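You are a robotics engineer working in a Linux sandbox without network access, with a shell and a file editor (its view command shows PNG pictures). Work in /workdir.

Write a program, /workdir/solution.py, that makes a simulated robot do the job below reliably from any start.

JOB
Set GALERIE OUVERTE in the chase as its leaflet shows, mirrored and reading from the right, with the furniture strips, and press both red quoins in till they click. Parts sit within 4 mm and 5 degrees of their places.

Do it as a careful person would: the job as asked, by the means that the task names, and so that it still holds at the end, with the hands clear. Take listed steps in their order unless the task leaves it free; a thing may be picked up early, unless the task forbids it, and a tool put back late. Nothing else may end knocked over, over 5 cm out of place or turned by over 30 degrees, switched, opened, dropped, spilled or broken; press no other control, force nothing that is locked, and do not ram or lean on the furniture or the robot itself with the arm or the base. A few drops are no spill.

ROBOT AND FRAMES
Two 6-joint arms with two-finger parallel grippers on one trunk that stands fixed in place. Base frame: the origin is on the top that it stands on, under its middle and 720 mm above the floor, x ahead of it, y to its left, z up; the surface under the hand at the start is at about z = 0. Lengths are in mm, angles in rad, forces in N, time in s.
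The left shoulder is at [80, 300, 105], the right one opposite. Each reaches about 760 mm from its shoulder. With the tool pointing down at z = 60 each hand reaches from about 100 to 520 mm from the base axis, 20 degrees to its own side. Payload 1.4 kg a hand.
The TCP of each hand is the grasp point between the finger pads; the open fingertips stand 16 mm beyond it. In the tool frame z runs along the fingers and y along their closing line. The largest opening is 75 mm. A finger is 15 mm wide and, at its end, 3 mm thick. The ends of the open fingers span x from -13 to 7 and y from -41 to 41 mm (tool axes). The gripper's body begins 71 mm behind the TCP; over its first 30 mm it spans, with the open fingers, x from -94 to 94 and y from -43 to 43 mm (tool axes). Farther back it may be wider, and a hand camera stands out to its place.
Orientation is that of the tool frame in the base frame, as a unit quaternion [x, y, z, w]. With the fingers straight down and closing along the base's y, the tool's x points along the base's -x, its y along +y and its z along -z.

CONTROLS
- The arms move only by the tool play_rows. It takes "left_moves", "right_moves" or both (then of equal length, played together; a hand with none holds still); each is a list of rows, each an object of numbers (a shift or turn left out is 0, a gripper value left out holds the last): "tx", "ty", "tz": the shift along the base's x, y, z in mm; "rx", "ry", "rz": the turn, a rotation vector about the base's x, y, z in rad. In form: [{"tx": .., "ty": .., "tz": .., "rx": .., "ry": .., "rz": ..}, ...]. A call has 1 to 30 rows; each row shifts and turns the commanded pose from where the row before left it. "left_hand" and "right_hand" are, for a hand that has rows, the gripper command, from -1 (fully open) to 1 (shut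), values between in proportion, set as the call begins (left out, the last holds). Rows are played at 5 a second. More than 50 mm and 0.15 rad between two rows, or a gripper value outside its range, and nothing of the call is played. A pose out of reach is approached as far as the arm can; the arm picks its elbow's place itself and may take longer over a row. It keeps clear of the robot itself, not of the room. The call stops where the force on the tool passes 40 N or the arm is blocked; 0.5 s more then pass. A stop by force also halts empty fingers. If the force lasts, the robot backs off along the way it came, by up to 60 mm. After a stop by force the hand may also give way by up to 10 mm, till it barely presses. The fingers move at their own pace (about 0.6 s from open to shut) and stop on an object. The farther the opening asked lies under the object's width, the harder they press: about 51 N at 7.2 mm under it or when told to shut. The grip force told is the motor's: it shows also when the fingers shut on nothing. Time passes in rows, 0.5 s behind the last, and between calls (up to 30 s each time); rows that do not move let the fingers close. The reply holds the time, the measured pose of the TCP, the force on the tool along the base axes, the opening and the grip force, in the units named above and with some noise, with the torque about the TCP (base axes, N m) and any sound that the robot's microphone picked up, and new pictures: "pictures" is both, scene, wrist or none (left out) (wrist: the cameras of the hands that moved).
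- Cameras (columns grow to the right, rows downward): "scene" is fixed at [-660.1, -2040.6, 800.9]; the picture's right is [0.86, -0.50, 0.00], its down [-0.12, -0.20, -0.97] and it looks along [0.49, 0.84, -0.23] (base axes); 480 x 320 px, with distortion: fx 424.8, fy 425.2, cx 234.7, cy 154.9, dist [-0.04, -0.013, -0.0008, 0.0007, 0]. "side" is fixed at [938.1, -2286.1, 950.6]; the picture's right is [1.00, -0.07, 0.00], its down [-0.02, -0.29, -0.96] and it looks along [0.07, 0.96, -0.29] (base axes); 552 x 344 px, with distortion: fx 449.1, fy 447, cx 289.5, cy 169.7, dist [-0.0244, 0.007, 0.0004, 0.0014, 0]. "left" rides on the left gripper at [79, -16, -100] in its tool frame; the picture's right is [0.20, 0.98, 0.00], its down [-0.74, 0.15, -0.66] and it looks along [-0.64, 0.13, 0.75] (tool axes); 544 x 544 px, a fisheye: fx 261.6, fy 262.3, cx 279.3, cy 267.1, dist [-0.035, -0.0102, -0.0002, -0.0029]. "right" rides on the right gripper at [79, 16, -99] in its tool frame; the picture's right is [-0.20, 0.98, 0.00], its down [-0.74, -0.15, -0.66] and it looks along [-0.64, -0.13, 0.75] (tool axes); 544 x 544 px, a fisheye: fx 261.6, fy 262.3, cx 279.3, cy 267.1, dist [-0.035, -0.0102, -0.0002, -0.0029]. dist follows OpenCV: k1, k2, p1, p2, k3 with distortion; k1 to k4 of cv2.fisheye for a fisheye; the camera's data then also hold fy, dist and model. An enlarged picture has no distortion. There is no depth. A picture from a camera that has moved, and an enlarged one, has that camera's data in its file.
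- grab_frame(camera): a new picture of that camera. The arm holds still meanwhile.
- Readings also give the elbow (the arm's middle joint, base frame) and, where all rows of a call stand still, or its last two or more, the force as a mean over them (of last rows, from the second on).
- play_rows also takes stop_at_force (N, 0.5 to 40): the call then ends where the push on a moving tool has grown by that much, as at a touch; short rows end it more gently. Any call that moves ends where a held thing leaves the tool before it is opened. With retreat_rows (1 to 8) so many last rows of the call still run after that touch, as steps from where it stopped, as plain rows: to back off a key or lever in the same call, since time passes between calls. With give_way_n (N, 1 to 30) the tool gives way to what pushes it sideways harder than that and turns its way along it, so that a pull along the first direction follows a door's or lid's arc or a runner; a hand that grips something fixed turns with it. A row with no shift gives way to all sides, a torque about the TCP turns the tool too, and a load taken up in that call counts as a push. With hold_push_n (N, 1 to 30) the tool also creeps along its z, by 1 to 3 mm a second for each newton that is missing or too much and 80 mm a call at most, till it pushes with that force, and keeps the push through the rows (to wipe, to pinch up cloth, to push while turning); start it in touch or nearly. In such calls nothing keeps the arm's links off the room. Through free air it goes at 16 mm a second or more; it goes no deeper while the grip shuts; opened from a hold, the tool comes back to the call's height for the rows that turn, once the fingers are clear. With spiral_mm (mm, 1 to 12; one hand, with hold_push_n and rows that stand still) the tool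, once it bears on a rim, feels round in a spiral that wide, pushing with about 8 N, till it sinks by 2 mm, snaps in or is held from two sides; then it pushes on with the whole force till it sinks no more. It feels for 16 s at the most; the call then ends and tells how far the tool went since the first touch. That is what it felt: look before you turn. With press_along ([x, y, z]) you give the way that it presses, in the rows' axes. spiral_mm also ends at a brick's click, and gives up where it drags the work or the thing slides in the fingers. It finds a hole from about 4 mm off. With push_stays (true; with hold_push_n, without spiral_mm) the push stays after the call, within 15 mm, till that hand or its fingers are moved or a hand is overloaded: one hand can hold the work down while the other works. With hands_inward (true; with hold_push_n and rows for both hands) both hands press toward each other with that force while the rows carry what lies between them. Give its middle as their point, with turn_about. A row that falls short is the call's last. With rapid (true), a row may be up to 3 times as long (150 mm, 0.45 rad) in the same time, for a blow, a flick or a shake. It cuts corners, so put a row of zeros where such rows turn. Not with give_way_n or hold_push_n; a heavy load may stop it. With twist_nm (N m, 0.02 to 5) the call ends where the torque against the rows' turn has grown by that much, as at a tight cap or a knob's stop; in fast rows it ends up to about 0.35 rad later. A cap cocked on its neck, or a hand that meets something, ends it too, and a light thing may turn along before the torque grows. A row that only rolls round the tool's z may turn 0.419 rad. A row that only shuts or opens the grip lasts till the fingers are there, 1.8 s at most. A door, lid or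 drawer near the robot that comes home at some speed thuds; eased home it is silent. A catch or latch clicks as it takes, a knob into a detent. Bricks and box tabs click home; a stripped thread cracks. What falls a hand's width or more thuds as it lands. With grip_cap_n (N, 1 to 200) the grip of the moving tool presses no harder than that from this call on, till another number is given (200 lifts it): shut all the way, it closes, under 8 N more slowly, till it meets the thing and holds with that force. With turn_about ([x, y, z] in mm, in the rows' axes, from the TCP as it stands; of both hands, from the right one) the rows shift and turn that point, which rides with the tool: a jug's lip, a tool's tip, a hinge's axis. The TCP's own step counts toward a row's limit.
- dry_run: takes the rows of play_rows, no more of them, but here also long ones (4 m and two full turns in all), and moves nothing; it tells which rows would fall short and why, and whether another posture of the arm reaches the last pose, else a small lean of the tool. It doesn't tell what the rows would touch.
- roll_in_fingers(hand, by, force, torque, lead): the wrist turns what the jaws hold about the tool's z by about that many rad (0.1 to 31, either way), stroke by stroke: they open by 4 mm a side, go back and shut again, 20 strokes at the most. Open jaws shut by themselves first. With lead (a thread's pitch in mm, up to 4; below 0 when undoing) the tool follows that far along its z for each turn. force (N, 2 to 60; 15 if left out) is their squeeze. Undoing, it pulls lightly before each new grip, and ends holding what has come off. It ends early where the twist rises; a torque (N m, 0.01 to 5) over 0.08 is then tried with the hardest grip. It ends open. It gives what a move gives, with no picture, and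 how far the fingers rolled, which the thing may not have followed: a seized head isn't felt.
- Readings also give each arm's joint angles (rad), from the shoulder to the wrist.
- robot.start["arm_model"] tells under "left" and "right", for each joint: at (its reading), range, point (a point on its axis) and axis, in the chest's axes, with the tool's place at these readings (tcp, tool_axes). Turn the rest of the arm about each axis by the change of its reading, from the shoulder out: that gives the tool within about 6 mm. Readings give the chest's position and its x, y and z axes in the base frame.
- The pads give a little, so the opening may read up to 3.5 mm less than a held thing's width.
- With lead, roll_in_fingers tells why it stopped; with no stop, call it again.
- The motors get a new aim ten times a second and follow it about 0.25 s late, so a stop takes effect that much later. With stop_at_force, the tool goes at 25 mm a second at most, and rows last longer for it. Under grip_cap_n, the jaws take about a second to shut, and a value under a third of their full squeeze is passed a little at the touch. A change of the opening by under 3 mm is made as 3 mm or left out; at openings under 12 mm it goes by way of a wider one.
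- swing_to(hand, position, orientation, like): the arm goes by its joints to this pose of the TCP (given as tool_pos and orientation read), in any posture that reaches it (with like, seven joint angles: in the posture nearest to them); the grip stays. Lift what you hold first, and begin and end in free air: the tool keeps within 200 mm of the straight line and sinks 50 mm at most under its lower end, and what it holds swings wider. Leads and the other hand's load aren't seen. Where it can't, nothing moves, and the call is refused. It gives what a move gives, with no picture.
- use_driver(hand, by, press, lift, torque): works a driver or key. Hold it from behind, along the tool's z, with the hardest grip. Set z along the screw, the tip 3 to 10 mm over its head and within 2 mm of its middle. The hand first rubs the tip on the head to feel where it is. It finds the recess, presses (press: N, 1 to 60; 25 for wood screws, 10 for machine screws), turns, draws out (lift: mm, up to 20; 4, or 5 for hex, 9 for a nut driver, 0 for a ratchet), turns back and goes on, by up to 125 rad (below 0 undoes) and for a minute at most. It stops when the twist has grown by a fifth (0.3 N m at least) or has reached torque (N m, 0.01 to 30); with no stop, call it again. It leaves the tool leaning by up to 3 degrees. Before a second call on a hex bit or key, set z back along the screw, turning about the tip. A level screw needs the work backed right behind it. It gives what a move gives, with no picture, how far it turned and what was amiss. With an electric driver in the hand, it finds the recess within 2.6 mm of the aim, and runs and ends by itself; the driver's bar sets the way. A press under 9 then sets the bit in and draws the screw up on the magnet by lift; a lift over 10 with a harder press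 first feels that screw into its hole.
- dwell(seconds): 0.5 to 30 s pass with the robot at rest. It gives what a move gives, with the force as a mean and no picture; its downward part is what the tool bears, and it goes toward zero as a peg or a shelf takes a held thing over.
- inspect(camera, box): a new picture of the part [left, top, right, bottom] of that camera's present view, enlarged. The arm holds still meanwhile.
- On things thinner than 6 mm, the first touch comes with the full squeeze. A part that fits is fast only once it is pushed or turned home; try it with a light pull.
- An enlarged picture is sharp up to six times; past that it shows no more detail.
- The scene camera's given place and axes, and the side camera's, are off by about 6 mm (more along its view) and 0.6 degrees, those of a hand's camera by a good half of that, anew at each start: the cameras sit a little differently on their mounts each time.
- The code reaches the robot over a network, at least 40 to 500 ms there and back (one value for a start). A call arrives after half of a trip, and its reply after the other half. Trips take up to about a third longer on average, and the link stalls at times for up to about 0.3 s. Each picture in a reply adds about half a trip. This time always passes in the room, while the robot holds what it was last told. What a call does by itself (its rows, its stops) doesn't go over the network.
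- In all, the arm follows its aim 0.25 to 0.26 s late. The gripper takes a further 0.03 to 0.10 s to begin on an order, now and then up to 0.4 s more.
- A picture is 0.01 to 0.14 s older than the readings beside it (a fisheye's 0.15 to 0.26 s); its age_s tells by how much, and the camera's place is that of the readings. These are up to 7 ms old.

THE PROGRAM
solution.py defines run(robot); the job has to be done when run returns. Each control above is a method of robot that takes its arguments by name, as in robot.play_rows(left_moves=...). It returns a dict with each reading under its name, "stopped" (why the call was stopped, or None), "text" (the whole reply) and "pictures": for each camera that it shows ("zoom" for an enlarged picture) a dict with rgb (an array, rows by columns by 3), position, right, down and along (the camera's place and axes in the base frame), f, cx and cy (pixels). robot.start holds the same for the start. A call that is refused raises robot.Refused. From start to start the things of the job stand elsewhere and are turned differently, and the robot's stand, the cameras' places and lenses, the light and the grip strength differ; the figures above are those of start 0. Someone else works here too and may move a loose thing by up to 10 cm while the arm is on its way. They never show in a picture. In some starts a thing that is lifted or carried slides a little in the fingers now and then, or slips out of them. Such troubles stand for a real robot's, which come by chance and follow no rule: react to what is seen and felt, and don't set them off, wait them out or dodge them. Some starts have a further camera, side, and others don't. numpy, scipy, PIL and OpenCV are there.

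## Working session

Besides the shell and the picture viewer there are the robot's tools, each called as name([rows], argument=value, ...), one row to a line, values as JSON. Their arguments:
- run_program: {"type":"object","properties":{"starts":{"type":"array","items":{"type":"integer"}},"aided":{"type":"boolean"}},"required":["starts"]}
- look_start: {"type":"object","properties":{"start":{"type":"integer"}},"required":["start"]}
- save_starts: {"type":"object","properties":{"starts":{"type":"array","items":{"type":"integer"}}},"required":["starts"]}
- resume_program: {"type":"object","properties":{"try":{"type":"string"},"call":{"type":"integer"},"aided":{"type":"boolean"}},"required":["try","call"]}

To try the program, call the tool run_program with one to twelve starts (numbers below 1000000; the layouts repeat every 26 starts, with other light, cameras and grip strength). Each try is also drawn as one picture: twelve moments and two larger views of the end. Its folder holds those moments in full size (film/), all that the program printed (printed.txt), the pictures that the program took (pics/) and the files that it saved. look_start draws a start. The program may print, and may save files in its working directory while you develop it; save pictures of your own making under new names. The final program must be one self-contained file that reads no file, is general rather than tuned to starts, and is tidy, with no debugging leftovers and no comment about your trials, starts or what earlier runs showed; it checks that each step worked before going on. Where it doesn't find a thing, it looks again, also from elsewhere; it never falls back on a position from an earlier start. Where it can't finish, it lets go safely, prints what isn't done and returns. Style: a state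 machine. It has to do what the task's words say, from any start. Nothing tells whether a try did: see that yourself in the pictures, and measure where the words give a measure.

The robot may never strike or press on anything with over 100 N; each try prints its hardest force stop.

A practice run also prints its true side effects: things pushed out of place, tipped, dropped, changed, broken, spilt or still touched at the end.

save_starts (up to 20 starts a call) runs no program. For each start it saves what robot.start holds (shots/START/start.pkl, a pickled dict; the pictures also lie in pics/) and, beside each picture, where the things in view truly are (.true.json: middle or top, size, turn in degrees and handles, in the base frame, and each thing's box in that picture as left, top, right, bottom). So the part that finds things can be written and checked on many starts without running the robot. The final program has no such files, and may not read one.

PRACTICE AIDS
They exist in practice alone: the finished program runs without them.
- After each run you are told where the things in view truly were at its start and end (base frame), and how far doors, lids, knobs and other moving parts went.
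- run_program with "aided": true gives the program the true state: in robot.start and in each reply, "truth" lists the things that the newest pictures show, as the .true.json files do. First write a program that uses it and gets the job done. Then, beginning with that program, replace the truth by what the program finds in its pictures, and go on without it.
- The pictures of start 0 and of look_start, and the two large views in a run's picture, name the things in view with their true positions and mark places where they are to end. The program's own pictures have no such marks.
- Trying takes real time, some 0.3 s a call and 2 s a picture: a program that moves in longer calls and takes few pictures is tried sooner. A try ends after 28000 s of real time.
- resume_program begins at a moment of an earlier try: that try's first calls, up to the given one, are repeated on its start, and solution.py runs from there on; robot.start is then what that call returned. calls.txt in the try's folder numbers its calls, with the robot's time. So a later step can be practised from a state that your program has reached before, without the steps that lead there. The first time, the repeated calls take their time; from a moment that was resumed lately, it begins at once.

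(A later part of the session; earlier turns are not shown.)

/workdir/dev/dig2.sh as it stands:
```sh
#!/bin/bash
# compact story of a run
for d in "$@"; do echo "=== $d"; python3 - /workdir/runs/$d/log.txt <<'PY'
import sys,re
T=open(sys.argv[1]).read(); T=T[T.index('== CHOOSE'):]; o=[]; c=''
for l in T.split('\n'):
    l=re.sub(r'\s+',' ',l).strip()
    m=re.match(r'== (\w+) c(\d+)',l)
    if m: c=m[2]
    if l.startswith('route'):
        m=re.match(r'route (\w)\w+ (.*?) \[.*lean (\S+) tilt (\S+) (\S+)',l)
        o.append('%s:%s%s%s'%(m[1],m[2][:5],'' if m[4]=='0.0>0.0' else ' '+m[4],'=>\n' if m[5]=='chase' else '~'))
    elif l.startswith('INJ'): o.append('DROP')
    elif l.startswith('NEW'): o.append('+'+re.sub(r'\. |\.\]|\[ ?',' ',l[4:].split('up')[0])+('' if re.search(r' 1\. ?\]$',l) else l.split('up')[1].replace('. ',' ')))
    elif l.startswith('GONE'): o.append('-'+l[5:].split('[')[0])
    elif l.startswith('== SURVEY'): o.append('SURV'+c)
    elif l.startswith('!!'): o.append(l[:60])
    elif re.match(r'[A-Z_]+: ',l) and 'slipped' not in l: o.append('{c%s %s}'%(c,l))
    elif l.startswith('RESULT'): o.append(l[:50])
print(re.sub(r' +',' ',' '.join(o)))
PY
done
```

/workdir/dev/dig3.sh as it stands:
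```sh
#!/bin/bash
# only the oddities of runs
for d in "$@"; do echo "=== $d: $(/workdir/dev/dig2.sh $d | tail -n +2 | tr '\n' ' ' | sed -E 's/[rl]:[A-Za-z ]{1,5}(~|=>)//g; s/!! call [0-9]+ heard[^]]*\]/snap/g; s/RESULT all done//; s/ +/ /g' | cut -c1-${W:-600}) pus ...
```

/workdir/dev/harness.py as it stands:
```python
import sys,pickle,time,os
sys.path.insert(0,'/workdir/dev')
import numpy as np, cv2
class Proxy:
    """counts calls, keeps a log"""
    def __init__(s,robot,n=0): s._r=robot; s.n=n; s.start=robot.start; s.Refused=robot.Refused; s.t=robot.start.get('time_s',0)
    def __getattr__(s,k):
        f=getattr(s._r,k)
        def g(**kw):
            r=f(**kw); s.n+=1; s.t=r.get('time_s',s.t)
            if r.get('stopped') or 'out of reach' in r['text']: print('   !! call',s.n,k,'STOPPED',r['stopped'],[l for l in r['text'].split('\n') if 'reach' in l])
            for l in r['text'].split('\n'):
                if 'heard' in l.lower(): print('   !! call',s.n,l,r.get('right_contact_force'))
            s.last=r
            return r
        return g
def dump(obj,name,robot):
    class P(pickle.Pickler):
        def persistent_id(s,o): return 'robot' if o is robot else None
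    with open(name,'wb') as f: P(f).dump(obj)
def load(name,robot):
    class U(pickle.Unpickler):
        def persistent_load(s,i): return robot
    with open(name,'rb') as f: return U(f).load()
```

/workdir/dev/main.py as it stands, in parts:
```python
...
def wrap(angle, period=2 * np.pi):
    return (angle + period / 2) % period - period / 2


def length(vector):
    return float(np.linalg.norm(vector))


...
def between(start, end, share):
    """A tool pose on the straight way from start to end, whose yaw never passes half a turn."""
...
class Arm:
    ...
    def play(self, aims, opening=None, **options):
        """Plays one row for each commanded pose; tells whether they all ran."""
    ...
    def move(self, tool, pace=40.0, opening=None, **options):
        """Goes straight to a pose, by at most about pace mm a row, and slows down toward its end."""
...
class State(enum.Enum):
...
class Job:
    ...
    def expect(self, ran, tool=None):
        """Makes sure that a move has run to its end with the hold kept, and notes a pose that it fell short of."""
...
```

run_program(starts=[52022,63100,63101,63102,63103,63104,63105,63106,63107,63108,63109,63110])

```text
start 52022: the program ran to its end; ended at 1015 s after 651 calls; force stops 0; side effects: none; picture: runs/034_start52022/film.png
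truly, at the start (base frame, mm): iron chase middle [273.0, -146.0, 20.0], turned -91.0 degrees; letter g block middle [207.0, -374.0, 24.0], turned -94.0 degrees; letter a block middle [302.0, 219.0, 24.0], turned -91.0 degrees; letter l block middle [287.0, -376.0, 24.0], turned -88.0 degrees; letter e block middle [367.0, -378.0, 24.0], turned -92.0 degrees; letter r block middle [222.0, 221.0, 24.0], turned -89.0 degrees; letter i block middle [206.0, -434.0, 24.0], turned -93.0 degrees; letter e block middle [384.0, 282.0, 24.0], turned -90.0 degrees; long furniture strip middle [413.0, 61.0, 20.0], turned -91.0 degrees; letter o block middle [289.0, -316.0, 24.0], turned -93.0 degrees; letter u block middle [382.0, 217.0, 24.0], turned -90.0 degrees; letter v block middle [224.0, 286.0, 24.0], turned -94.0 degrees; letter e block middle [304.0, 284.0, 24.0], turned -91.0 degrees; letter r block middle [369.0, -318.0, 24.0], turned -88.0 degrees; letter t block middle [209.0, -314.0, 24.0], turned -92.0 degrees; letter e block middle [286.0, -436.0, 24.0], turned -89.0 degrees
truly, at the end (base frame, mm): iron chase middle [274.0, -146.0, 20.0], turned -91.0 degrees; letter g block middle [320.0, -217.0, 27.0], turned -91.0 degrees; letter a block middle [321.0, -185.0, 27.0], turned -91.0 degrees; letter l block middle [322.0, -156.0, 27.0], turned -91.0 degrees; letter e block middle [322.0, -131.0, 27.0], turned -91.0 degrees; letter r block middle [264.0, -108.0, 27.0], turned -91.0 degrees; letter i block middle [323.0, -80.0, 27.0], turned -91.0 degrees; letter e block middle [265.0, -58.0, 27.0], turned -91.0 degrees; long furniture strip middle [233.0, -137.0, 23.0], turned -91.0 degrees; letter o block middle [261.0, -217.0, 27.0], turned -91.0 degrees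; letter u block middle [262.0, -190.0, 27.0], turned -91.0 degrees; letter v block middle [262.0, -162.0, 27.0], turned -91.0 degrees; letter e block middle [263.0, -135.0, 27.0], turned -91.0 degrees; letter r block middle [323.0, -104.0, 27.0], turned -91.0 degrees; letter t block middle [264.0, -82.0, 27.0], turned -91.0 degrees; letter e block middle [324.0, -60.0, 27.0], turned -91.0 degrees
all done t 1015

start 63100: the program ran to its end; ended at 1172 s after 649 calls; force stops 0; side effects: none; picture: runs/034_start63100/film.png
truly, at the start (base frame, mm): iron chase middle [274.0, -115.0, 20.0], turned -91.0 degrees; letter g block middle [209.0, -343.0, 24.0], turned -94.0 degrees; letter a block middle [301.0, 250.0, 24.0], turned -91.0 degrees; letter l block middle [289.0, -345.0, 24.0], turned -88.0 degrees; letter e block middle [369.0, -347.0, 24.0], turned -92.0 degrees; letter r block middle [221.0, 252.0, 24.0], turned -89.0 degrees; letter i block middle [208.0, -403.0, 24.0], turned -93.0 degrees; letter e block middle [383.0, 313.0, 24.0], turned -90.0 degrees; long furniture strip middle [413.0, 93.0, 20.0], turned -91.0 degrees; letter o block middle [290.0, -285.0, 24.0], turned -93.0 degrees; letter u block middle [381.0, 248.0, 24.0], turned -90.0 degrees; letter v block middle [223.0, 317.0, 24.0], turned -94.0 degrees; letter e block middle [303.0, 315.0, 24.0], turned -91.0 degrees; letter r block middle [370.0, -287.0, 24.0], turned -88.0 degrees; letter t block middle [210.0, -283.0, 24.0], turned -92.0 degrees; letter e block middle [288.0, -405.0, 24.0], turned -89.0 degrees
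truly, at the end (base frame, mm): iron chase middle [274.0, -115.0, 20.0], turned -91.0 degrees; letter g block middle [321.0, -185.0, 27.0], turned -91.0 degrees; letter a block middle [321.0, -153.0, 27.0], turned -91.0 degrees; letter l block middle [322.0, -124.0, 27.0], turned -91.0 degrees; letter e block middle [322.0, -99.0, 27.0], turned -91.0 degrees; letter r block middle [264.0, -77.0, 27.0], turned -91.0 degrees; letter i block middle [324.0, -49.0, 27.0], turned -91.0 degrees; letter e block middle [265.0, -27.0, 27.0], turned -91.0 degrees; long furniture strip middle [234.0, -106.0, 23.0], turned -91.0 degrees; letter o block middle [261.0, -186.0, 27.0], turned -91.0 degrees; letter u block middle [262.0, -159.0, 27.0], turned -91.0 degrees; letter v block middle [263.0, -131.0, 27.0], turned -91.0 degrees; letter e block middle [263.0, -104.0, 27.0], turned -91.0 degrees; letter r block middle [323.0, -73.0, 27.0], turned -91.0 degrees; letter t block middle [264.0, -50.0, 27.0], turned -91.0 degrees; letter e block middle [324.0, -27.0, 27.0], turned -91.0 degrees
all done t 1172

start 63101: the program ran to its end; ended at 1017 s after 665 calls; force stops 0; side effects: none; picture: runs/034_start63101/film.png
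truly, at the start (base frame, mm): iron chase middle [282.0, -117.0, 20.0], turned -92.0 degrees; letter g block middle [212.0, -344.0, 24.0], turned -95.0 degrees; letter a block middle [317.0, 247.0, 24.0], turned -92.0 degrees; letter l block middle [292.0, -347.0, 24.0], turned -89.0 degrees; letter e block middle [372.0, -351.0, 24.0], turned -93.0 degrees; letter r block middle [237.0, 250.0, 24.0], turned -90.0 degrees; letter i block middle [210.0, -404.0, 24.0], turned -94.0 degrees; letter e block middle [399.0, 309.0, 24.0], turned -91.0 degrees; long furniture strip middle [425.0, 88.0, 20.0], turned -92.0 degrees; letter o block middle [295.0, -287.0, 24.0], turned -94.0 degrees; letter u block middle [397.0, 244.0, 24.0], turned -91.0 degrees; letter v block middle [239.0, 315.0, 24.0], turned -95.0 degrees; letter e block middle [319.0, 312.0, 24.0], turned -92.0 degrees; letter r block middle [375.0, -291.0, 24.0], turned -89.0 degrees; letter t block middle [215.0, -284.0, 24.0], turned -93.0 degrees; letter e block middle [290.0, -407.0, 24.0], turned -90.0 degrees
truly, at the end (base frame, mm): iron chase middle [282.0, -117.0, 20.0], turned -92.0 degrees; letter g block middle [327.0, -188.0, 27.0], turned -92.0 degrees; letter a block middle [329.0, -156.0, 27.0], turned -92.0 degrees; letter l block middle [330.0, -127.0, 27.0], turned -92.0 degrees; letter e block middle [331.0, -102.0, 27.0], turned -92.0 degrees; letter r block middle [272.0, -79.0, 27.0], turned -92.0 degrees; letter i block middle [333.0, -52.0, 27.0], turned -92.0 degrees; letter e block middle [275.0, -29.0, 27.0], turned -92.0 degrees; long furniture strip middle [242.0, -106.0, 23.0], turned -92.0 degrees; letter o block middle [268.0, -188.0, 27.0], turned -92.0 degrees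; letter u block middle [269.0, -161.0, 27.0], turned -92.0 degrees; letter v block middle [270.0, -133.0, 27.0], turned -92.0 degrees; letter e block middle [271.0, -106.0, 27.0], turned -92.0 degrees; letter r block middle [332.0, -76.0, 27.0], turned -92.0 degrees; letter t block middle [274.0, -52.0, 27.0], turned -92.0 degrees; letter e block middle [334.0, -31.0, 27.0], turned -92.0 degrees
all done t 1017

start 63102: the program ran to its end; ended at 1111 s after 650 calls; force stops 0; side effects: none; picture: runs/034_start63102/film.png
truly, at the start (base frame, mm): iron chase middle [288.0, -114.0, 20.0], turned -90.0 degrees; letter g block middle [229.0, -344.0, 24.0], turned -93.0 degrees; letter a block middle [307.0, 251.0, 24.0], turned -90.0 degrees; letter l block middle [309.0, -344.0, 24.0], turned -87.0 degrees; letter e block middle [389.0, -344.0, 24.0], turned -91.0 degrees; letter r block middle [227.0, 251.0, 24.0], turned -88.0 degrees; letter i block middle [229.0, -404.0, 24.0], turned -92.0 degrees; letter e block middle [387.0, 316.0, 24.0], turned -89.0 degrees; long furniture strip middle [423.0, 96.0, 20.0], turned -90.0 degrees; letter o block middle [308.0, -284.0, 24.0], turned -92.0 degrees; letter u block middle [387.0, 251.0, 24.0], turned -89.0 degrees; letter v block middle [227.0, 316.0, 24.0], turned -93.0 degrees; letter e block middle [307.0, 316.0, 24.0], turned -90.0 degrees; letter r block middle [388.0, -284.0, 24.0], turned -87.0 degrees; letter t block middle [228.0, -284.0, 24.0], turned -91.0 degrees; letter e block middle [309.0, -404.0, 24.0], turned -88.0 degrees
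truly, at the end (base frame, mm): iron chase middle [289.0, -114.0, 20.0], turned -90.0 degrees; letter g block middle [337.0, -184.0, 27.0], turned -90.0 degrees; letter a block middle [337.0, -152.0, 27.0], turned -90.0 degrees; letter l block middle [336.0, -123.0, 27.0], turned -90.0 degrees; letter e block middle [336.0, -98.0, 27.0], turned -90.0 degrees; letter r block middle [277.0, -77.0, 27.0], turned -90.0 degrees; letter i block middle [336.0, -48.0, 27.0], turned -90.0 degrees; letter e block middle [277.0, -26.0, 27.0], turned -90.0 degrees; long furniture strip middle [248.0, -107.0, 23.0], turned -90.0 degrees; letter o block middle [277.0, -186.0, 27.0], turned -90.0 degrees; letter u block middle [277.0, -159.0, 27.0], turned -90.0 degrees; letter v block middle [277.0, -131.0, 27.0], turned -90.0 degrees; letter e block middle [277.0, -104.0, 27.0], turned -90.0 degrees; letter r block middle [336.0, -71.0, 27.0], turned -90.0 degrees; letter t block middle [277.0, -50.0, 27.0], turned -90.0 degrees; letter e block middle [336.0, -27.0, 27.0], turned -90.0 degrees
all done t 1111

start 63103: the program ran to its end; ended at 968 s after 645 calls; force stops 0; side effects: none; picture: runs/034_start63103/film.png
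truly, at the start (base frame, mm): iron chase middle [296.0, -156.0, 20.0], turned -89.0 degrees; letter g block middle [242.0, -387.0, 24.0], turned -92.0 degrees; letter a block middle [307.0, 209.0, 24.0], turned -89.0 degrees; letter l block middle [322.0, -385.0, 24.0], turned -86.0 degrees; letter e block middle [402.0, -383.0, 24.0], turned -90.0 degrees; letter r block middle [227.0, 207.0, 24.0], turned -87.0 degrees; letter i block middle [243.0, -447.0, 24.0], turned -91.0 degrees; letter e block middle [385.0, 276.0, 24.0], turned -88.0 degrees; long furniture strip middle [426.0, 57.0, 20.0], turned -89.0 degrees; letter o block middle [320.0, -325.0, 24.0], turned -91.0 degrees; letter u block middle [387.0, 211.0, 24.0], turned -88.0 degrees; letter v block middle [225.0, 272.0, 24.0], turned -92.0 degrees; letter e block middle [305.0, 274.0, 24.0], turned -89.0 degrees; letter r block middle [400.0, -323.0, 24.0], turned -86.0 degrees; letter t block middle [240.0, -327.0, 24.0], turned -90.0 degrees; letter e block middle [323.0, -445.0, 24.0], turned -87.0 degrees
truly, at the end (base frame, mm): iron chase middle [297.0, -156.0, 20.0], turned -89.0 degrees; letter g block middle [346.0, -225.0, 27.0], turned -89.0 degrees; letter a block middle [346.0, -193.0, 27.0], turned -89.0 degrees; letter l block middle [345.0, -164.0, 27.0], turned -89.0 degrees; letter e block middle [344.0, -139.0, 27.0], turned -89.0 degrees; letter r block middle [284.0, -119.0, 27.0], turned -89.0 degrees; letter i block middle [343.0, -89.0, 27.0], turned -89.0 degrees; letter e block middle [283.0, -69.0, 27.0], turned -89.0 degrees; long furniture strip middle [256.0, -149.0, 23.0], turned -89.0 degrees; letter o block middle [287.0, -228.0, 27.0], turned -89.0 degrees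; letter u block middle [287.0, -201.0, 27.0], turned -89.0 degrees; letter v block middle [286.0, -173.0, 27.0], turned -89.0 degrees; letter e block middle [285.0, -146.0, 27.0], turned -89.0 degrees; letter r block middle [343.0, -112.0, 27.0], turned -89.0 degrees; letter t block middle [284.0, -93.0, 27.0], turned -89.0 degrees; letter e block middle [342.0, -67.0, 27.0], turned -89.0 degrees
all done t 968

start 63104: the program ran to its end; ended at 1336 s after 651 calls; force stops 0; side effects: none; picture: runs/034_start63104/film.png
truly, at the start (base frame, mm): iron chase middle [291.0, -131.0, 20.0], turned -87.0 degrees; letter g block middle [242.0, -363.0, 24.0], turned -90.0 degrees; letter a block middle [295.0, 235.0, 24.0], turned -87.0 degrees; letter l block middle [321.0, -360.0, 24.0], turned -84.0 degrees; letter e block middle [401.0, -356.0, 24.0], turned -88.0 degrees; letter r block middle [215.0, 231.0, 24.0], turned -85.0 degrees; letter i block middle [244.0, -423.0, 24.0], turned -89.0 degrees; letter e block middle [372.0, 303.0, 24.0], turned -86.0 degrees; long furniture strip middle [417.0, 85.0, 20.0], turned -87.0 degrees; letter o block middle [319.0, -300.0, 24.0], turned -89.0 degrees; letter u block middle [375.0, 238.0, 24.0], turned -86.0 degrees; letter v block middle [212.0, 296.0, 24.0], turned -90.0 degrees; letter e block middle [292.0, 300.0, 24.0], turned -87.0 degrees; letter r block middle [399.0, -296.0, 24.0], turned -84.0 degrees; letter t block middle [239.0, -303.0, 24.0], turned -88.0 degrees; letter e block middle [324.0, -420.0, 24.0], turned -85.0 degrees
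truly, at the end (base frame, mm): iron chase middle [292.0, -131.0, 20.0], turned -88.0 degrees; letter g block middle [343.0, -199.0, 27.0], turned -88.0 degrees; letter a block middle [342.0, -167.0, 27.0], turned -88.0 degrees; letter l block middle [340.0, -137.0, 27.0], turned -88.0 degrees; letter e block middle [339.0, -113.0, 27.0], turned -88.0 degrees; letter r block middle [279.0, -94.0, 27.0], turned -88.0 degrees; letter i block middle [337.0, -62.0, 27.0], turned -88.0 degrees; letter e block middle [277.0, -44.0, 27.0], turned -88.0 degrees; long furniture strip middle [251.0, -124.0, 23.0], turned -88.0 degrees; letter o block middle [284.0, -203.0, 27.0], turned -88.0 degrees; letter u block middle [283.0, -176.0, 27.0], turned -88.0 degrees; letter v block middle [282.0, -148.0, 27.0], turned -88.0 degrees; letter e block middle [280.0, -121.0, 27.0], turned -88.0 degrees; letter r block middle [338.0, -85.0, 27.0], turned -88.0 degrees; letter t block middle [278.0, -68.0, 27.0], turned -88.0 degrees; letter e block middle [336.0, -41.0, 27.0], turned -88.0 degrees
all done t 1336

start 63105: the program ran to its end; ended at 1202 s after 635 calls; force stops 0; side effects: none; picture: runs/034_start63105/film.png
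truly, at the start (base frame, mm): iron chase middle [278.0, -143.0, 20.0], turned -90.0 degrees; letter g block middle [219.0, -373.0, 24.0], turned -93.0 degrees; letter a block middle [296.0, 222.0, 24.0], turned -90.0 degrees; letter l block middle [299.0, -373.0, 24.0], turned -87.0 degrees; letter e block middle [379.0, -372.0, 24.0], turned -91.0 degrees; letter r block middle [216.0, 222.0, 24.0], turned -88.0 degrees; letter i block middle [219.0, -433.0, 24.0], turned -92.0 degrees; letter e block middle [376.0, 288.0, 24.0], turned -89.0 degrees; long furniture strip middle [412.0, 68.0, 20.0], turned -90.0 degrees; letter o block middle [299.0, -313.0, 24.0], turned -92.0 degrees; letter u block middle [376.0, 223.0, 24.0], turned -89.0 degrees; letter v block middle [216.0, 287.0, 24.0], turned -93.0 degrees; letter e block middle [296.0, 287.0, 24.0], turned -90.0 degrees; letter r block middle [379.0, -312.0, 24.0], turned -87.0 degrees; letter t block middle [219.0, -313.0, 24.0], turned -91.0 degrees; letter e block middle [299.0, -433.0, 24.0], turned -88.0 degrees
truly, at the end (base frame, mm): iron chase middle [279.0, -143.0, 20.0], turned -90.0 degrees; letter g block middle [327.0, -213.0, 27.0], turned -90.0 degrees; letter a block middle [327.0, -181.0, 27.0], turned -90.0 degrees; letter l block middle [327.0, -151.0, 27.0], turned -90.0 degrees; letter e block middle [326.0, -127.0, 27.0], turned -90.0 degrees; letter r block middle [267.0, -106.0, 27.0], turned -90.0 degrees; letter i block middle [326.0, -76.0, 27.0], turned -90.0 degrees; letter e block middle [267.0, -55.0, 27.0], turned -90.0 degrees; long furniture strip middle [238.0, -135.0, 23.0], turned -90.0 degrees; letter o block middle [268.0, -215.0, 27.0], turned -90.0 degrees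; letter u block middle [268.0, -188.0, 27.0], turned -90.0 degrees; letter v block middle [267.0, -159.0, 27.0], turned -90.0 degrees; letter e block middle [267.0, -132.0, 27.0], turned -90.0 degrees; letter r block middle [326.0, -100.0, 27.0], turned -90.0 degrees; letter t block middle [267.0, -79.0, 27.0], turned -90.0 degrees; letter e block middle [326.0, -55.0, 27.0], turned -90.0 degrees
all done t 1202

start 63106: the program ran to its end; ended at 1021 s after 671 calls; force stops 0; side effects: none; picture: runs/034_start63106/film.png
truly, at the start (base frame, mm): iron chase middle [281.0, -136.0, 20.0], turned -90.0 degrees; letter g block middle [220.0, -365.0, 24.0], turned -93.0 degrees; letter a block middle [303.0, 229.0, 24.0], turned -90.0 degrees; letter l block middle [300.0, -366.0, 24.0], turned -87.0 degrees; letter e block middle [380.0, -366.0, 24.0], turned -91.0 degrees; letter r block middle [223.0, 230.0, 24.0], turned -88.0 degrees; letter i block middle [220.0, -425.0, 24.0], turned -92.0 degrees; letter e block middle [383.0, 294.0, 24.0], turned -89.0 degrees; long furniture strip middle [417.0, 74.0, 20.0], turned -90.0 degrees; letter o block middle [300.0, -306.0, 24.0], turned -92.0 degrees; letter u block middle [383.0, 229.0, 24.0], turned -89.0 degrees; letter v block middle [223.0, 295.0, 24.0], turned -93.0 degrees; letter e block middle [303.0, 294.0, 24.0], turned -90.0 degrees; letter r block middle [380.0, -306.0, 24.0], turned -87.0 degrees; letter t block middle [220.0, -305.0, 24.0], turned -91.0 degrees; letter e block middle [300.0, -426.0, 24.0], turned -88.0 degrees
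truly, at the end (base frame, mm): iron chase middle [282.0, -136.0, 20.0], turned -90.0 degrees; letter g block middle [329.0, -206.0, 27.0], turned -90.0 degrees; letter a block middle [330.0, -174.0, 27.0], turned -90.0 degrees; letter l block middle [330.0, -145.0, 27.0], turned -90.0 degrees; letter e block middle [330.0, -120.0, 27.0], turned -90.0 degrees; letter r block middle [271.0, -98.0, 27.0], turned -90.0 degrees; letter i block middle [330.0, -70.0, 27.0], turned -90.0 degrees; letter e block middle [271.0, -48.0, 27.0], turned -90.0 degrees; long furniture strip middle [241.0, -128.0, 23.0], turned -90.0 degrees; letter o block middle [270.0, -208.0, 27.0], turned -90.0 degrees; letter u block middle [270.0, -181.0, 27.0], turned -90.0 degrees; letter v block middle [271.0, -152.0, 27.0], turned -90.0 degrees; letter e block middle [271.0, -125.0, 27.0], turned -90.0 degrees; letter r block middle [330.0, -93.0, 27.0], turned -90.0 degrees; letter t block middle [271.0, -72.0, 27.0], turned -90.0 degrees; letter e block middle [330.0, -49.0, 27.0], turned -90.0 degrees
all done t 1022

start 63107: the program ran to its end; ended at 970 s after 639 calls; force stops 0; side effects: none; picture: runs/034_start63107/film.png
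truly, at the start (base frame, mm): iron chase middle [292.0, -121.0, 20.0], turned -88.0 degrees; letter g block middle [239.0, -352.0, 24.0], turned -91.0 degrees; letter a block middle [300.0, 245.0, 24.0], turned -88.0 degrees; letter l block middle [319.0, -350.0, 24.0], turned -85.0 degrees; letter e block middle [399.0, -347.0, 24.0], turned -89.0 degrees; letter r block middle [220.0, 242.0, 24.0], turned -86.0 degrees; letter i block middle [241.0, -412.0, 24.0], turned -90.0 degrees; letter e block middle [378.0, 312.0, 24.0], turned -87.0 degrees; long furniture strip middle [420.0, 94.0, 20.0], turned -88.0 degrees; letter o block middle [317.0, -290.0, 24.0], turned -90.0 degrees; letter u block middle [380.0, 247.0, 24.0], turned -87.0 degrees; letter v block middle [218.0, 307.0, 24.0], turned -91.0 degrees; letter e block middle [298.0, 310.0, 24.0], turned -88.0 degrees; letter r block middle [397.0, -287.0, 24.0], turned -85.0 degrees; letter t block middle [237.0, -292.0, 24.0], turned -89.0 degrees; letter e block middle [321.0, -410.0, 24.0], turned -86.0 degrees
truly, at the end (base frame, mm): iron chase middle [292.0, -121.0, 20.0], turned -88.0 degrees; letter g block middle [342.0, -189.0, 27.0], turned -88.0 degrees; letter a block middle [341.0, -157.0, 27.0], turned -88.0 degrees; letter l block middle [340.0, -128.0, 27.0], turned -88.0 degrees; letter e block middle [340.0, -103.0, 27.0], turned -88.0 degrees; letter r block middle [280.0, -83.0, 27.0], turned -88.0 degrees; letter i block middle [338.0, -52.0, 27.0], turned -88.0 degrees; letter e block middle [278.0, -33.0, 27.0], turned -88.0 degrees; long furniture strip middle [251.0, -114.0, 23.0], turned -88.0 degrees; letter o block middle [283.0, -192.0, 27.0], turned -88.0 degrees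; letter u block middle [282.0, -165.0, 27.0], turned -88.0 degrees; letter v block middle [281.0, -137.0, 27.0], turned -88.0 degrees; letter e block middle [281.0, -110.0, 27.0], turned -88.0 degrees; letter r block middle [339.0, -76.0, 27.0], turned -88.0 degrees; letter t block middle [279.0, -57.0, 27.0], turned -88.0 degrees; letter e block middle [337.0, -32.0, 27.0], turned -88.0 degrees
all done t 970

start 63108: the program ran to its end; ended at 1054 s after 654 calls; force stops 0; side effects: none; picture: runs/034_start63108/film.png
truly, at the start (base frame, mm): iron chase middle [292.0, -149.0, 20.0], turned -89.0 degrees; letter g block middle [237.0, -381.0, 24.0], turned -92.0 degrees; letter a block middle [305.0, 216.0, 24.0], turned -89.0 degrees; letter l block middle [317.0, -379.0, 24.0], turned -86.0 degrees; letter e block middle [397.0, -377.0, 24.0], turned -90.0 degrees; letter r block middle [225.0, 214.0, 24.0], turned -87.0 degrees; letter i block middle [238.0, -441.0, 24.0], turned -91.0 degrees; letter e block middle [383.0, 283.0, 24.0], turned -88.0 degrees; long furniture strip middle [423.0, 63.0, 20.0], turned -89.0 degrees; letter o block middle [316.0, -319.0, 24.0], turned -91.0 degrees; letter u block middle [385.0, 218.0, 24.0], turned -88.0 degrees; letter v block middle [223.0, 279.0, 24.0], turned -92.0 degrees; letter e block middle [303.0, 281.0, 24.0], turned -89.0 degrees; letter r block middle [396.0, -317.0, 24.0], turned -86.0 degrees; letter t block middle [236.0, -321.0, 24.0], turned -90.0 degrees; letter e block middle [318.0, -439.0, 24.0], turned -87.0 degrees
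truly, at the end (base frame, mm): iron chase middle [293.0, -150.0, 20.0], turned -89.0 degrees; letter g block middle [343.0, -218.0, 27.0], turned -89.0 degrees; letter a block middle [342.0, -186.0, 27.0], turned -89.0 degrees; letter l block middle [341.0, -157.0, 27.0], turned -89.0 degrees; letter e block middle [341.0, -132.0, 27.0], turned -89.0 degrees; letter r block middle [281.0, -112.0, 27.0], turned -89.0 degrees; letter i block middle [339.0, -82.0, 27.0], turned -89.0 degrees; letter e block middle [280.0, -62.0, 27.0], turned -89.0 degrees; long furniture strip middle [252.0, -143.0, 23.0], turned -89.0 degrees; letter o block middle [283.0, -221.0, 27.0], turned -89.0 degrees; letter u block middle [283.0, -194.0, 27.0], turned -89.0 degrees; letter v block middle [282.0, -166.0, 27.0], turned -89.0 degrees; letter e block middle [282.0, -139.0, 27.0], turned -89.0 degrees; letter r block middle [340.0, -105.0, 27.0], turned -89.0 degrees; letter t block middle [280.0, -86.0, 27.0], turned -89.0 degrees; letter e block middle [339.0, -61.0, 27.0], turned -89.0 degrees
all done t 1054

start 63109: the program ran to its end; ended at 1143 s after 654 calls; force stops 0; side effects: none; picture: runs/034_start63109/film.png
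truly, at the start (base frame, mm): iron chase middle [273.0, -148.0, 20.0], turned -92.0 degrees; letter g block middle [204.0, -375.0, 24.0], turned -95.0 degrees; letter a block middle [308.0, 216.0, 24.0], turned -92.0 degrees; letter l block middle [284.0, -379.0, 24.0], turned -89.0 degrees; letter e block middle [364.0, -382.0, 24.0], turned -93.0 degrees; letter r block middle [228.0, 219.0, 24.0], turned -90.0 degrees; letter i block middle [202.0, -435.0, 24.0], turned -94.0 degrees; letter e block middle [390.0, 278.0, 24.0], turned -91.0 degrees; long furniture strip middle [417.0, 56.0, 20.0], turned -92.0 degrees; letter o block middle [287.0, -319.0, 24.0], turned -94.0 degrees; letter u block middle [388.0, 213.0, 24.0], turned -91.0 degrees; letter v block middle [231.0, 284.0, 24.0], turned -95.0 degrees; letter e block middle [311.0, 281.0, 24.0], turned -92.0 degrees; letter r block middle [366.0, -322.0, 24.0], turned -89.0 degrees; letter t block middle [207.0, -316.0, 24.0], turned -93.0 degrees; letter e block middle [282.0, -439.0, 24.0], turned -90.0 degrees
truly, at the end (base frame, mm): iron chase middle [274.0, -148.0, 20.0], turned -92.0 degrees; letter g block middle [319.0, -220.0, 27.0], turned -92.0 degrees; letter a block middle [320.0, -188.0, 27.0], turned -92.0 degrees; letter l block middle [322.0, -159.0, 27.0], turned -92.0 degrees; letter e block middle [323.0, -134.0, 27.0], turned -92.0 degrees; letter r block middle [264.0, -110.0, 27.0], turned -92.0 degrees; letter i block middle [325.0, -83.0, 27.0], turned -92.0 degrees; letter e block middle [266.0, -60.0, 27.0], turned -92.0 degrees; long furniture strip middle [234.0, -138.0, 23.0], turned -92.0 degrees; letter o block middle [260.0, -219.0, 27.0], turned -92.0 degrees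; letter u block middle [261.0, -192.0, 27.0], turned -92.0 degrees; letter v block middle [262.0, -164.0, 27.0], turned -92.0 degrees; letter e block middle [263.0, -137.0, 27.0], turned -92.0 degrees; letter r block middle [324.0, -107.0, 27.0], turned -92.0 degrees; letter t block middle [265.0, -84.0, 27.0], turned -92.0 degrees; letter e block middle [326.0, -63.0, 27.0], turned -92.0 degrees
all done t 1143

start 63110: the program ran to its end; ended at 992 s after 638 calls; force stops 0; side effects: none; picture: runs/034_start63110/film.png
truly, at the start (base frame, mm): iron chase middle [297.0, -139.0, 20.0], turned -88.0 degrees; letter g block middle [243.0, -371.0, 24.0], turned -91.0 degrees; letter a block middle [306.0, 227.0, 24.0], turned -88.0 degrees; letter l block middle [323.0, -368.0, 24.0], turned -85.0 degrees; letter e block middle [403.0, -366.0, 24.0], turned -89.0 degrees; letter r block middle [226.0, 224.0, 24.0], turned -86.0 degrees; letter i block middle [245.0, -430.0, 24.0], turned -90.0 degrees; letter e block middle [384.0, 294.0, 24.0], turned -87.0 degrees; long furniture strip middle [425.0, 75.0, 20.0], turned -88.0 degrees; letter o block middle [322.0, -308.0, 24.0], turned -90.0 degrees; letter u block middle [386.0, 229.0, 24.0], turned -87.0 degrees; letter v block middle [224.0, 289.0, 24.0], turned -91.0 degrees; letter e block middle [304.0, 292.0, 24.0], turned -88.0 degrees; letter r block middle [402.0, -306.0, 24.0], turned -85.0 degrees; letter t block middle [242.0, -311.0, 24.0], turned -89.0 degrees; letter e block middle [325.0, -428.0, 24.0], turned -86.0 degrees
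truly, at the end (base frame, mm): iron chase middle [297.0, -139.0, 20.0], turned -88.0 degrees; letter g block middle [347.0, -207.0, 27.0], turned -88.0 degrees; letter a block middle [347.0, -175.0, 27.0], turned -88.0 degrees; letter l block middle [346.0, -146.0, 27.0], turned -88.0 degrees; letter e block middle [345.0, -121.0, 27.0], turned -88.0 degrees; letter r block middle [285.0, -102.0, 27.0], turned -88.0 degrees; letter i block middle [343.0, -71.0, 27.0], turned -88.0 degrees; letter e block middle [284.0, -52.0, 27.0], turned -88.0 degrees; long furniture strip middle [256.0, -132.0, 23.0], turned -88.0 degrees; letter o block middle [288.0, -211.0, 27.0], turned -88.0 degrees; letter u block middle [288.0, -184.0, 27.0], turned -88.0 degrees; letter v block middle [287.0, -156.0, 27.0], turned -88.0 degrees; letter e block middle [286.0, -129.0, 27.0], turned -88.0 degrees; letter r block middle [344.0, -95.0, 27.0], turned -88.0 degrees; letter t block middle [284.0, -75.0, 27.0], turned -88.0 degrees; letter e block middle [343.0, -50.0, 27.0], turned -88.0 degrees
all done t 992
```

```bash
cd /workdir; W=420 dev/dig3.sh $(cd runs; ls -d 034_*) | sed -E 's/!! call ([0-9]+) play_rows STOPPED stopped in row [0-9]+ \((r|l)[a-z]* hand\):?/STOP\1/g'; grep -l "left the tool" runs/034_*/log.txt
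```

```text
=== 034_start52022:  snap snap t 1015  pushes 17
=== 034_start63100: SURV22 +quoin 439 -294 21 -2 +short strip 470 205 20 -2 snap snap t 1172  pushes 17
=== 034_start63101:  STOP256 SURV260 +long strip 415 -146 20 -4 snap snap t 1017  pushes 19
=== 034_start63102: SURV22 +quoin 464 -285 21 0 +short strip 473 214 20 1 STOP599 +quoin 467 -374 21 0 snap snap t 1111  pushes 18
=== 034_start63103:  snap snap t 968  pushes 18
=== 034_start63104: SURV21 +quoin 470 -294 21 2 +short strip 463 205 20 2 snap snap t 1336  pushes 19
=== 034_start63105: SURV22 +quoin 456 -308 21 1 +short strip 461 192 20 1 snap snap t 1202  pushes 17
=== 034_start63106: SURV21 +quoin 451 -314 21 -1 +short strip 471 185 20 -1 +E 349 74 24 -43 -E {c393 PICK: the E is not where it was} snap snap t 1022  pushes 18
=== 034_start63107: SURV21 +quoin 470 -287 21 1 +short strip 475 213 20 1 snap snap t 970  pushes 17
=== 034_start63108: SURV22 +quoin 469 -315 21 1 +short strip 473 185 20 1 snap snap t 1054  pushes 18
=== 034_start63109:  SURV35 +quoin 434 -328 21 -3 {c173 PICK: the fingers have not shut on the R} +R 323 -371 24 3 snap snap t 1143  pushes 18
=== 034_start63110: SURV22 +quoin 473 -305 21 1 +short strip 474 194 20 2 snap snap t 992  pushes 17
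runs/034_start63101/log.txt
runs/034_start63102/log.txt
```

```bash
cd /workdir/dev; cat inj.py; for r in 033_start52014 033_start52015 033_start52022 034_start63101 034_start63102; do grep -B2 -A1 "left the tool" ../runs/$r/log.txt | cut -c1-130 | grep -v creep; done
```

```text
"""dev fault injection for the recovery code: opens the fingers during a chosen carry"""
import wrap
from dbg import *
def drop_during(job,share,lean=0,lift=0):
    """the next travel with a held part lets go after this share of the way"""
    orig=job.travel
    def travel(tool,op=None):
        A=job.arm
        if not A.held: return orig(tool,op)
        del job.travel
        job.rise(min(tool[2,3],TRAVEL_HEIGHT))
        at=between(A.tool,tool,share); alt=shifted(at,z=lift)@turn((0,lean,0))
        if A.reaches(alt): at=alt
        w=A.opening; A.move(at,30)
        A.play([A.aim],w+10); print('   INJECTED drop of',A.held.kind,'at about',at[:3,3].round())
        A.play([A.aim],0); job.expect(True)
    job.travel=travel
def random_drops(p,seed=0,wild=0):
    import random
    def hook(job,state,robot):
        if not hasattr(hook,'r'): hook.r=random.Random(str(robot.start['left_tool_pos'])+str(seed))
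        r=hook.r
        if state in(State.SET,State.PUT_ASIDE) and job.tries<2 and r.random()<p: drop_during(job,r.uniform(.05,1),wild*r.choice((-.7,.55,.55)),wild*20)
    return hook
== SET c268 t518 ('long strip', 8)
   !! call 269 play_rows STOPPED stopped in row 7 (right hand): the held thing left the tool; the commanded pose is now the measur
    carry  c269(1) r err [125.4 -31.1  22.7  -0.1   0.7  -0.3] aim-rd [0. 0. 0.] F [ 0.5 -0.7 -0.5] w 0.0
== SET c614 t993 ('quoin', 18)
   !! call 615 play_rows STOPPED stopped in row 5 (right hand): the held thing left the tool; the commanded pose is now the measur
    carry  c615(1) r err [ 226.9 -317.5    3.9   -0.1   -0.     0.2] aim-rd [0. 0. 0.] F [ 0.4 -0.2 -0.4] w 0.0
== SET c259 t655 ('G', 1)
   !! call 260 play_rows STOPPED stopped in row 6 (right hand): the held thing left the tool; the commanded pose is now the measur
    carry  c260(1) r err [ -95.  -168.7    8.7   11.     2.4   -1.9] aim-rd [0. 0. 0.] F [-0.7 -0.2  0.2] w 0.0
== SET c255 t397 ('long strip', 8)
   !! call 256 play_rows STOPPED stopped in row 7 (right hand): the held thing left the tool; the commanded pose is now the measur
    carry  c256(1) r err [123.8 -38.9  23.8  -0.2   0.3  -0.4] aim-rd [0. 0. 0.] F [ 2.4  2.1 -0.9] w 0.0
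== SET c598 t1018 ('quoin', 18)
   !! call 599 play_rows STOPPED stopped in row 6 (right hand): the held thing left the tool; the commanded pose is now the measur
    carry  c599(1) r err [ 235.7 -311.4    8.3    0.1   -0.1    0.2] aim-rd [0. 0. 0.] F [ 0.9 -0.4  0.2] w 0.0
```

```bash
cd /workdir/dev; cat > inj.py <<'EOF'
"""dev fault injection for the recovery code: opens the fingers during a chosen carry"""
import wrap
from dbg import *
def drop_during(job,share):
    """the next carry lets go after this share of the way"""
    orig=job.head_for
    def head_for(tool,pace):
        A=job.arm
        if not A.held or pace!=30: return orig(tool,pace)
        del job.head_for
        at=between(A.tool,tool,share); w=A.opening
        if share: A.move(at,30)
        on=between(at,tool,min(1,45/max(length((tool-at)[:3,3]),1))) if share else at
        A.move(on,30,w+10); print('   INJECTED drop of',A.held.kind,'at about',at[:3,3].round())
        A.play([A.aim],0); job.expect(True)
    job.head_for=head_for
def random_drops(p,seed=0):
    import random
    def hook(job,state,robot):
        if not hasattr(hook,'r'): hook.r=random.Random(str(robot.start['left_tool_pos'])+str(seed))
        r=hook.r
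        if state in(State.SET,State.PUT_ASIDE) and job.tries<2 and r.random()<p: drop_during(job,max(0,r.uniform(-.2,1)))
    return hook
EOF
cat > ../solution.py <<'EOF'
import sys
sys.path.insert(0,'/workdir/dev')
import wrap, inj
def run(robot): wrap.run(robot,hook=inj.random_drops(0.15,1))
EOF
```

```text
(no output)
```

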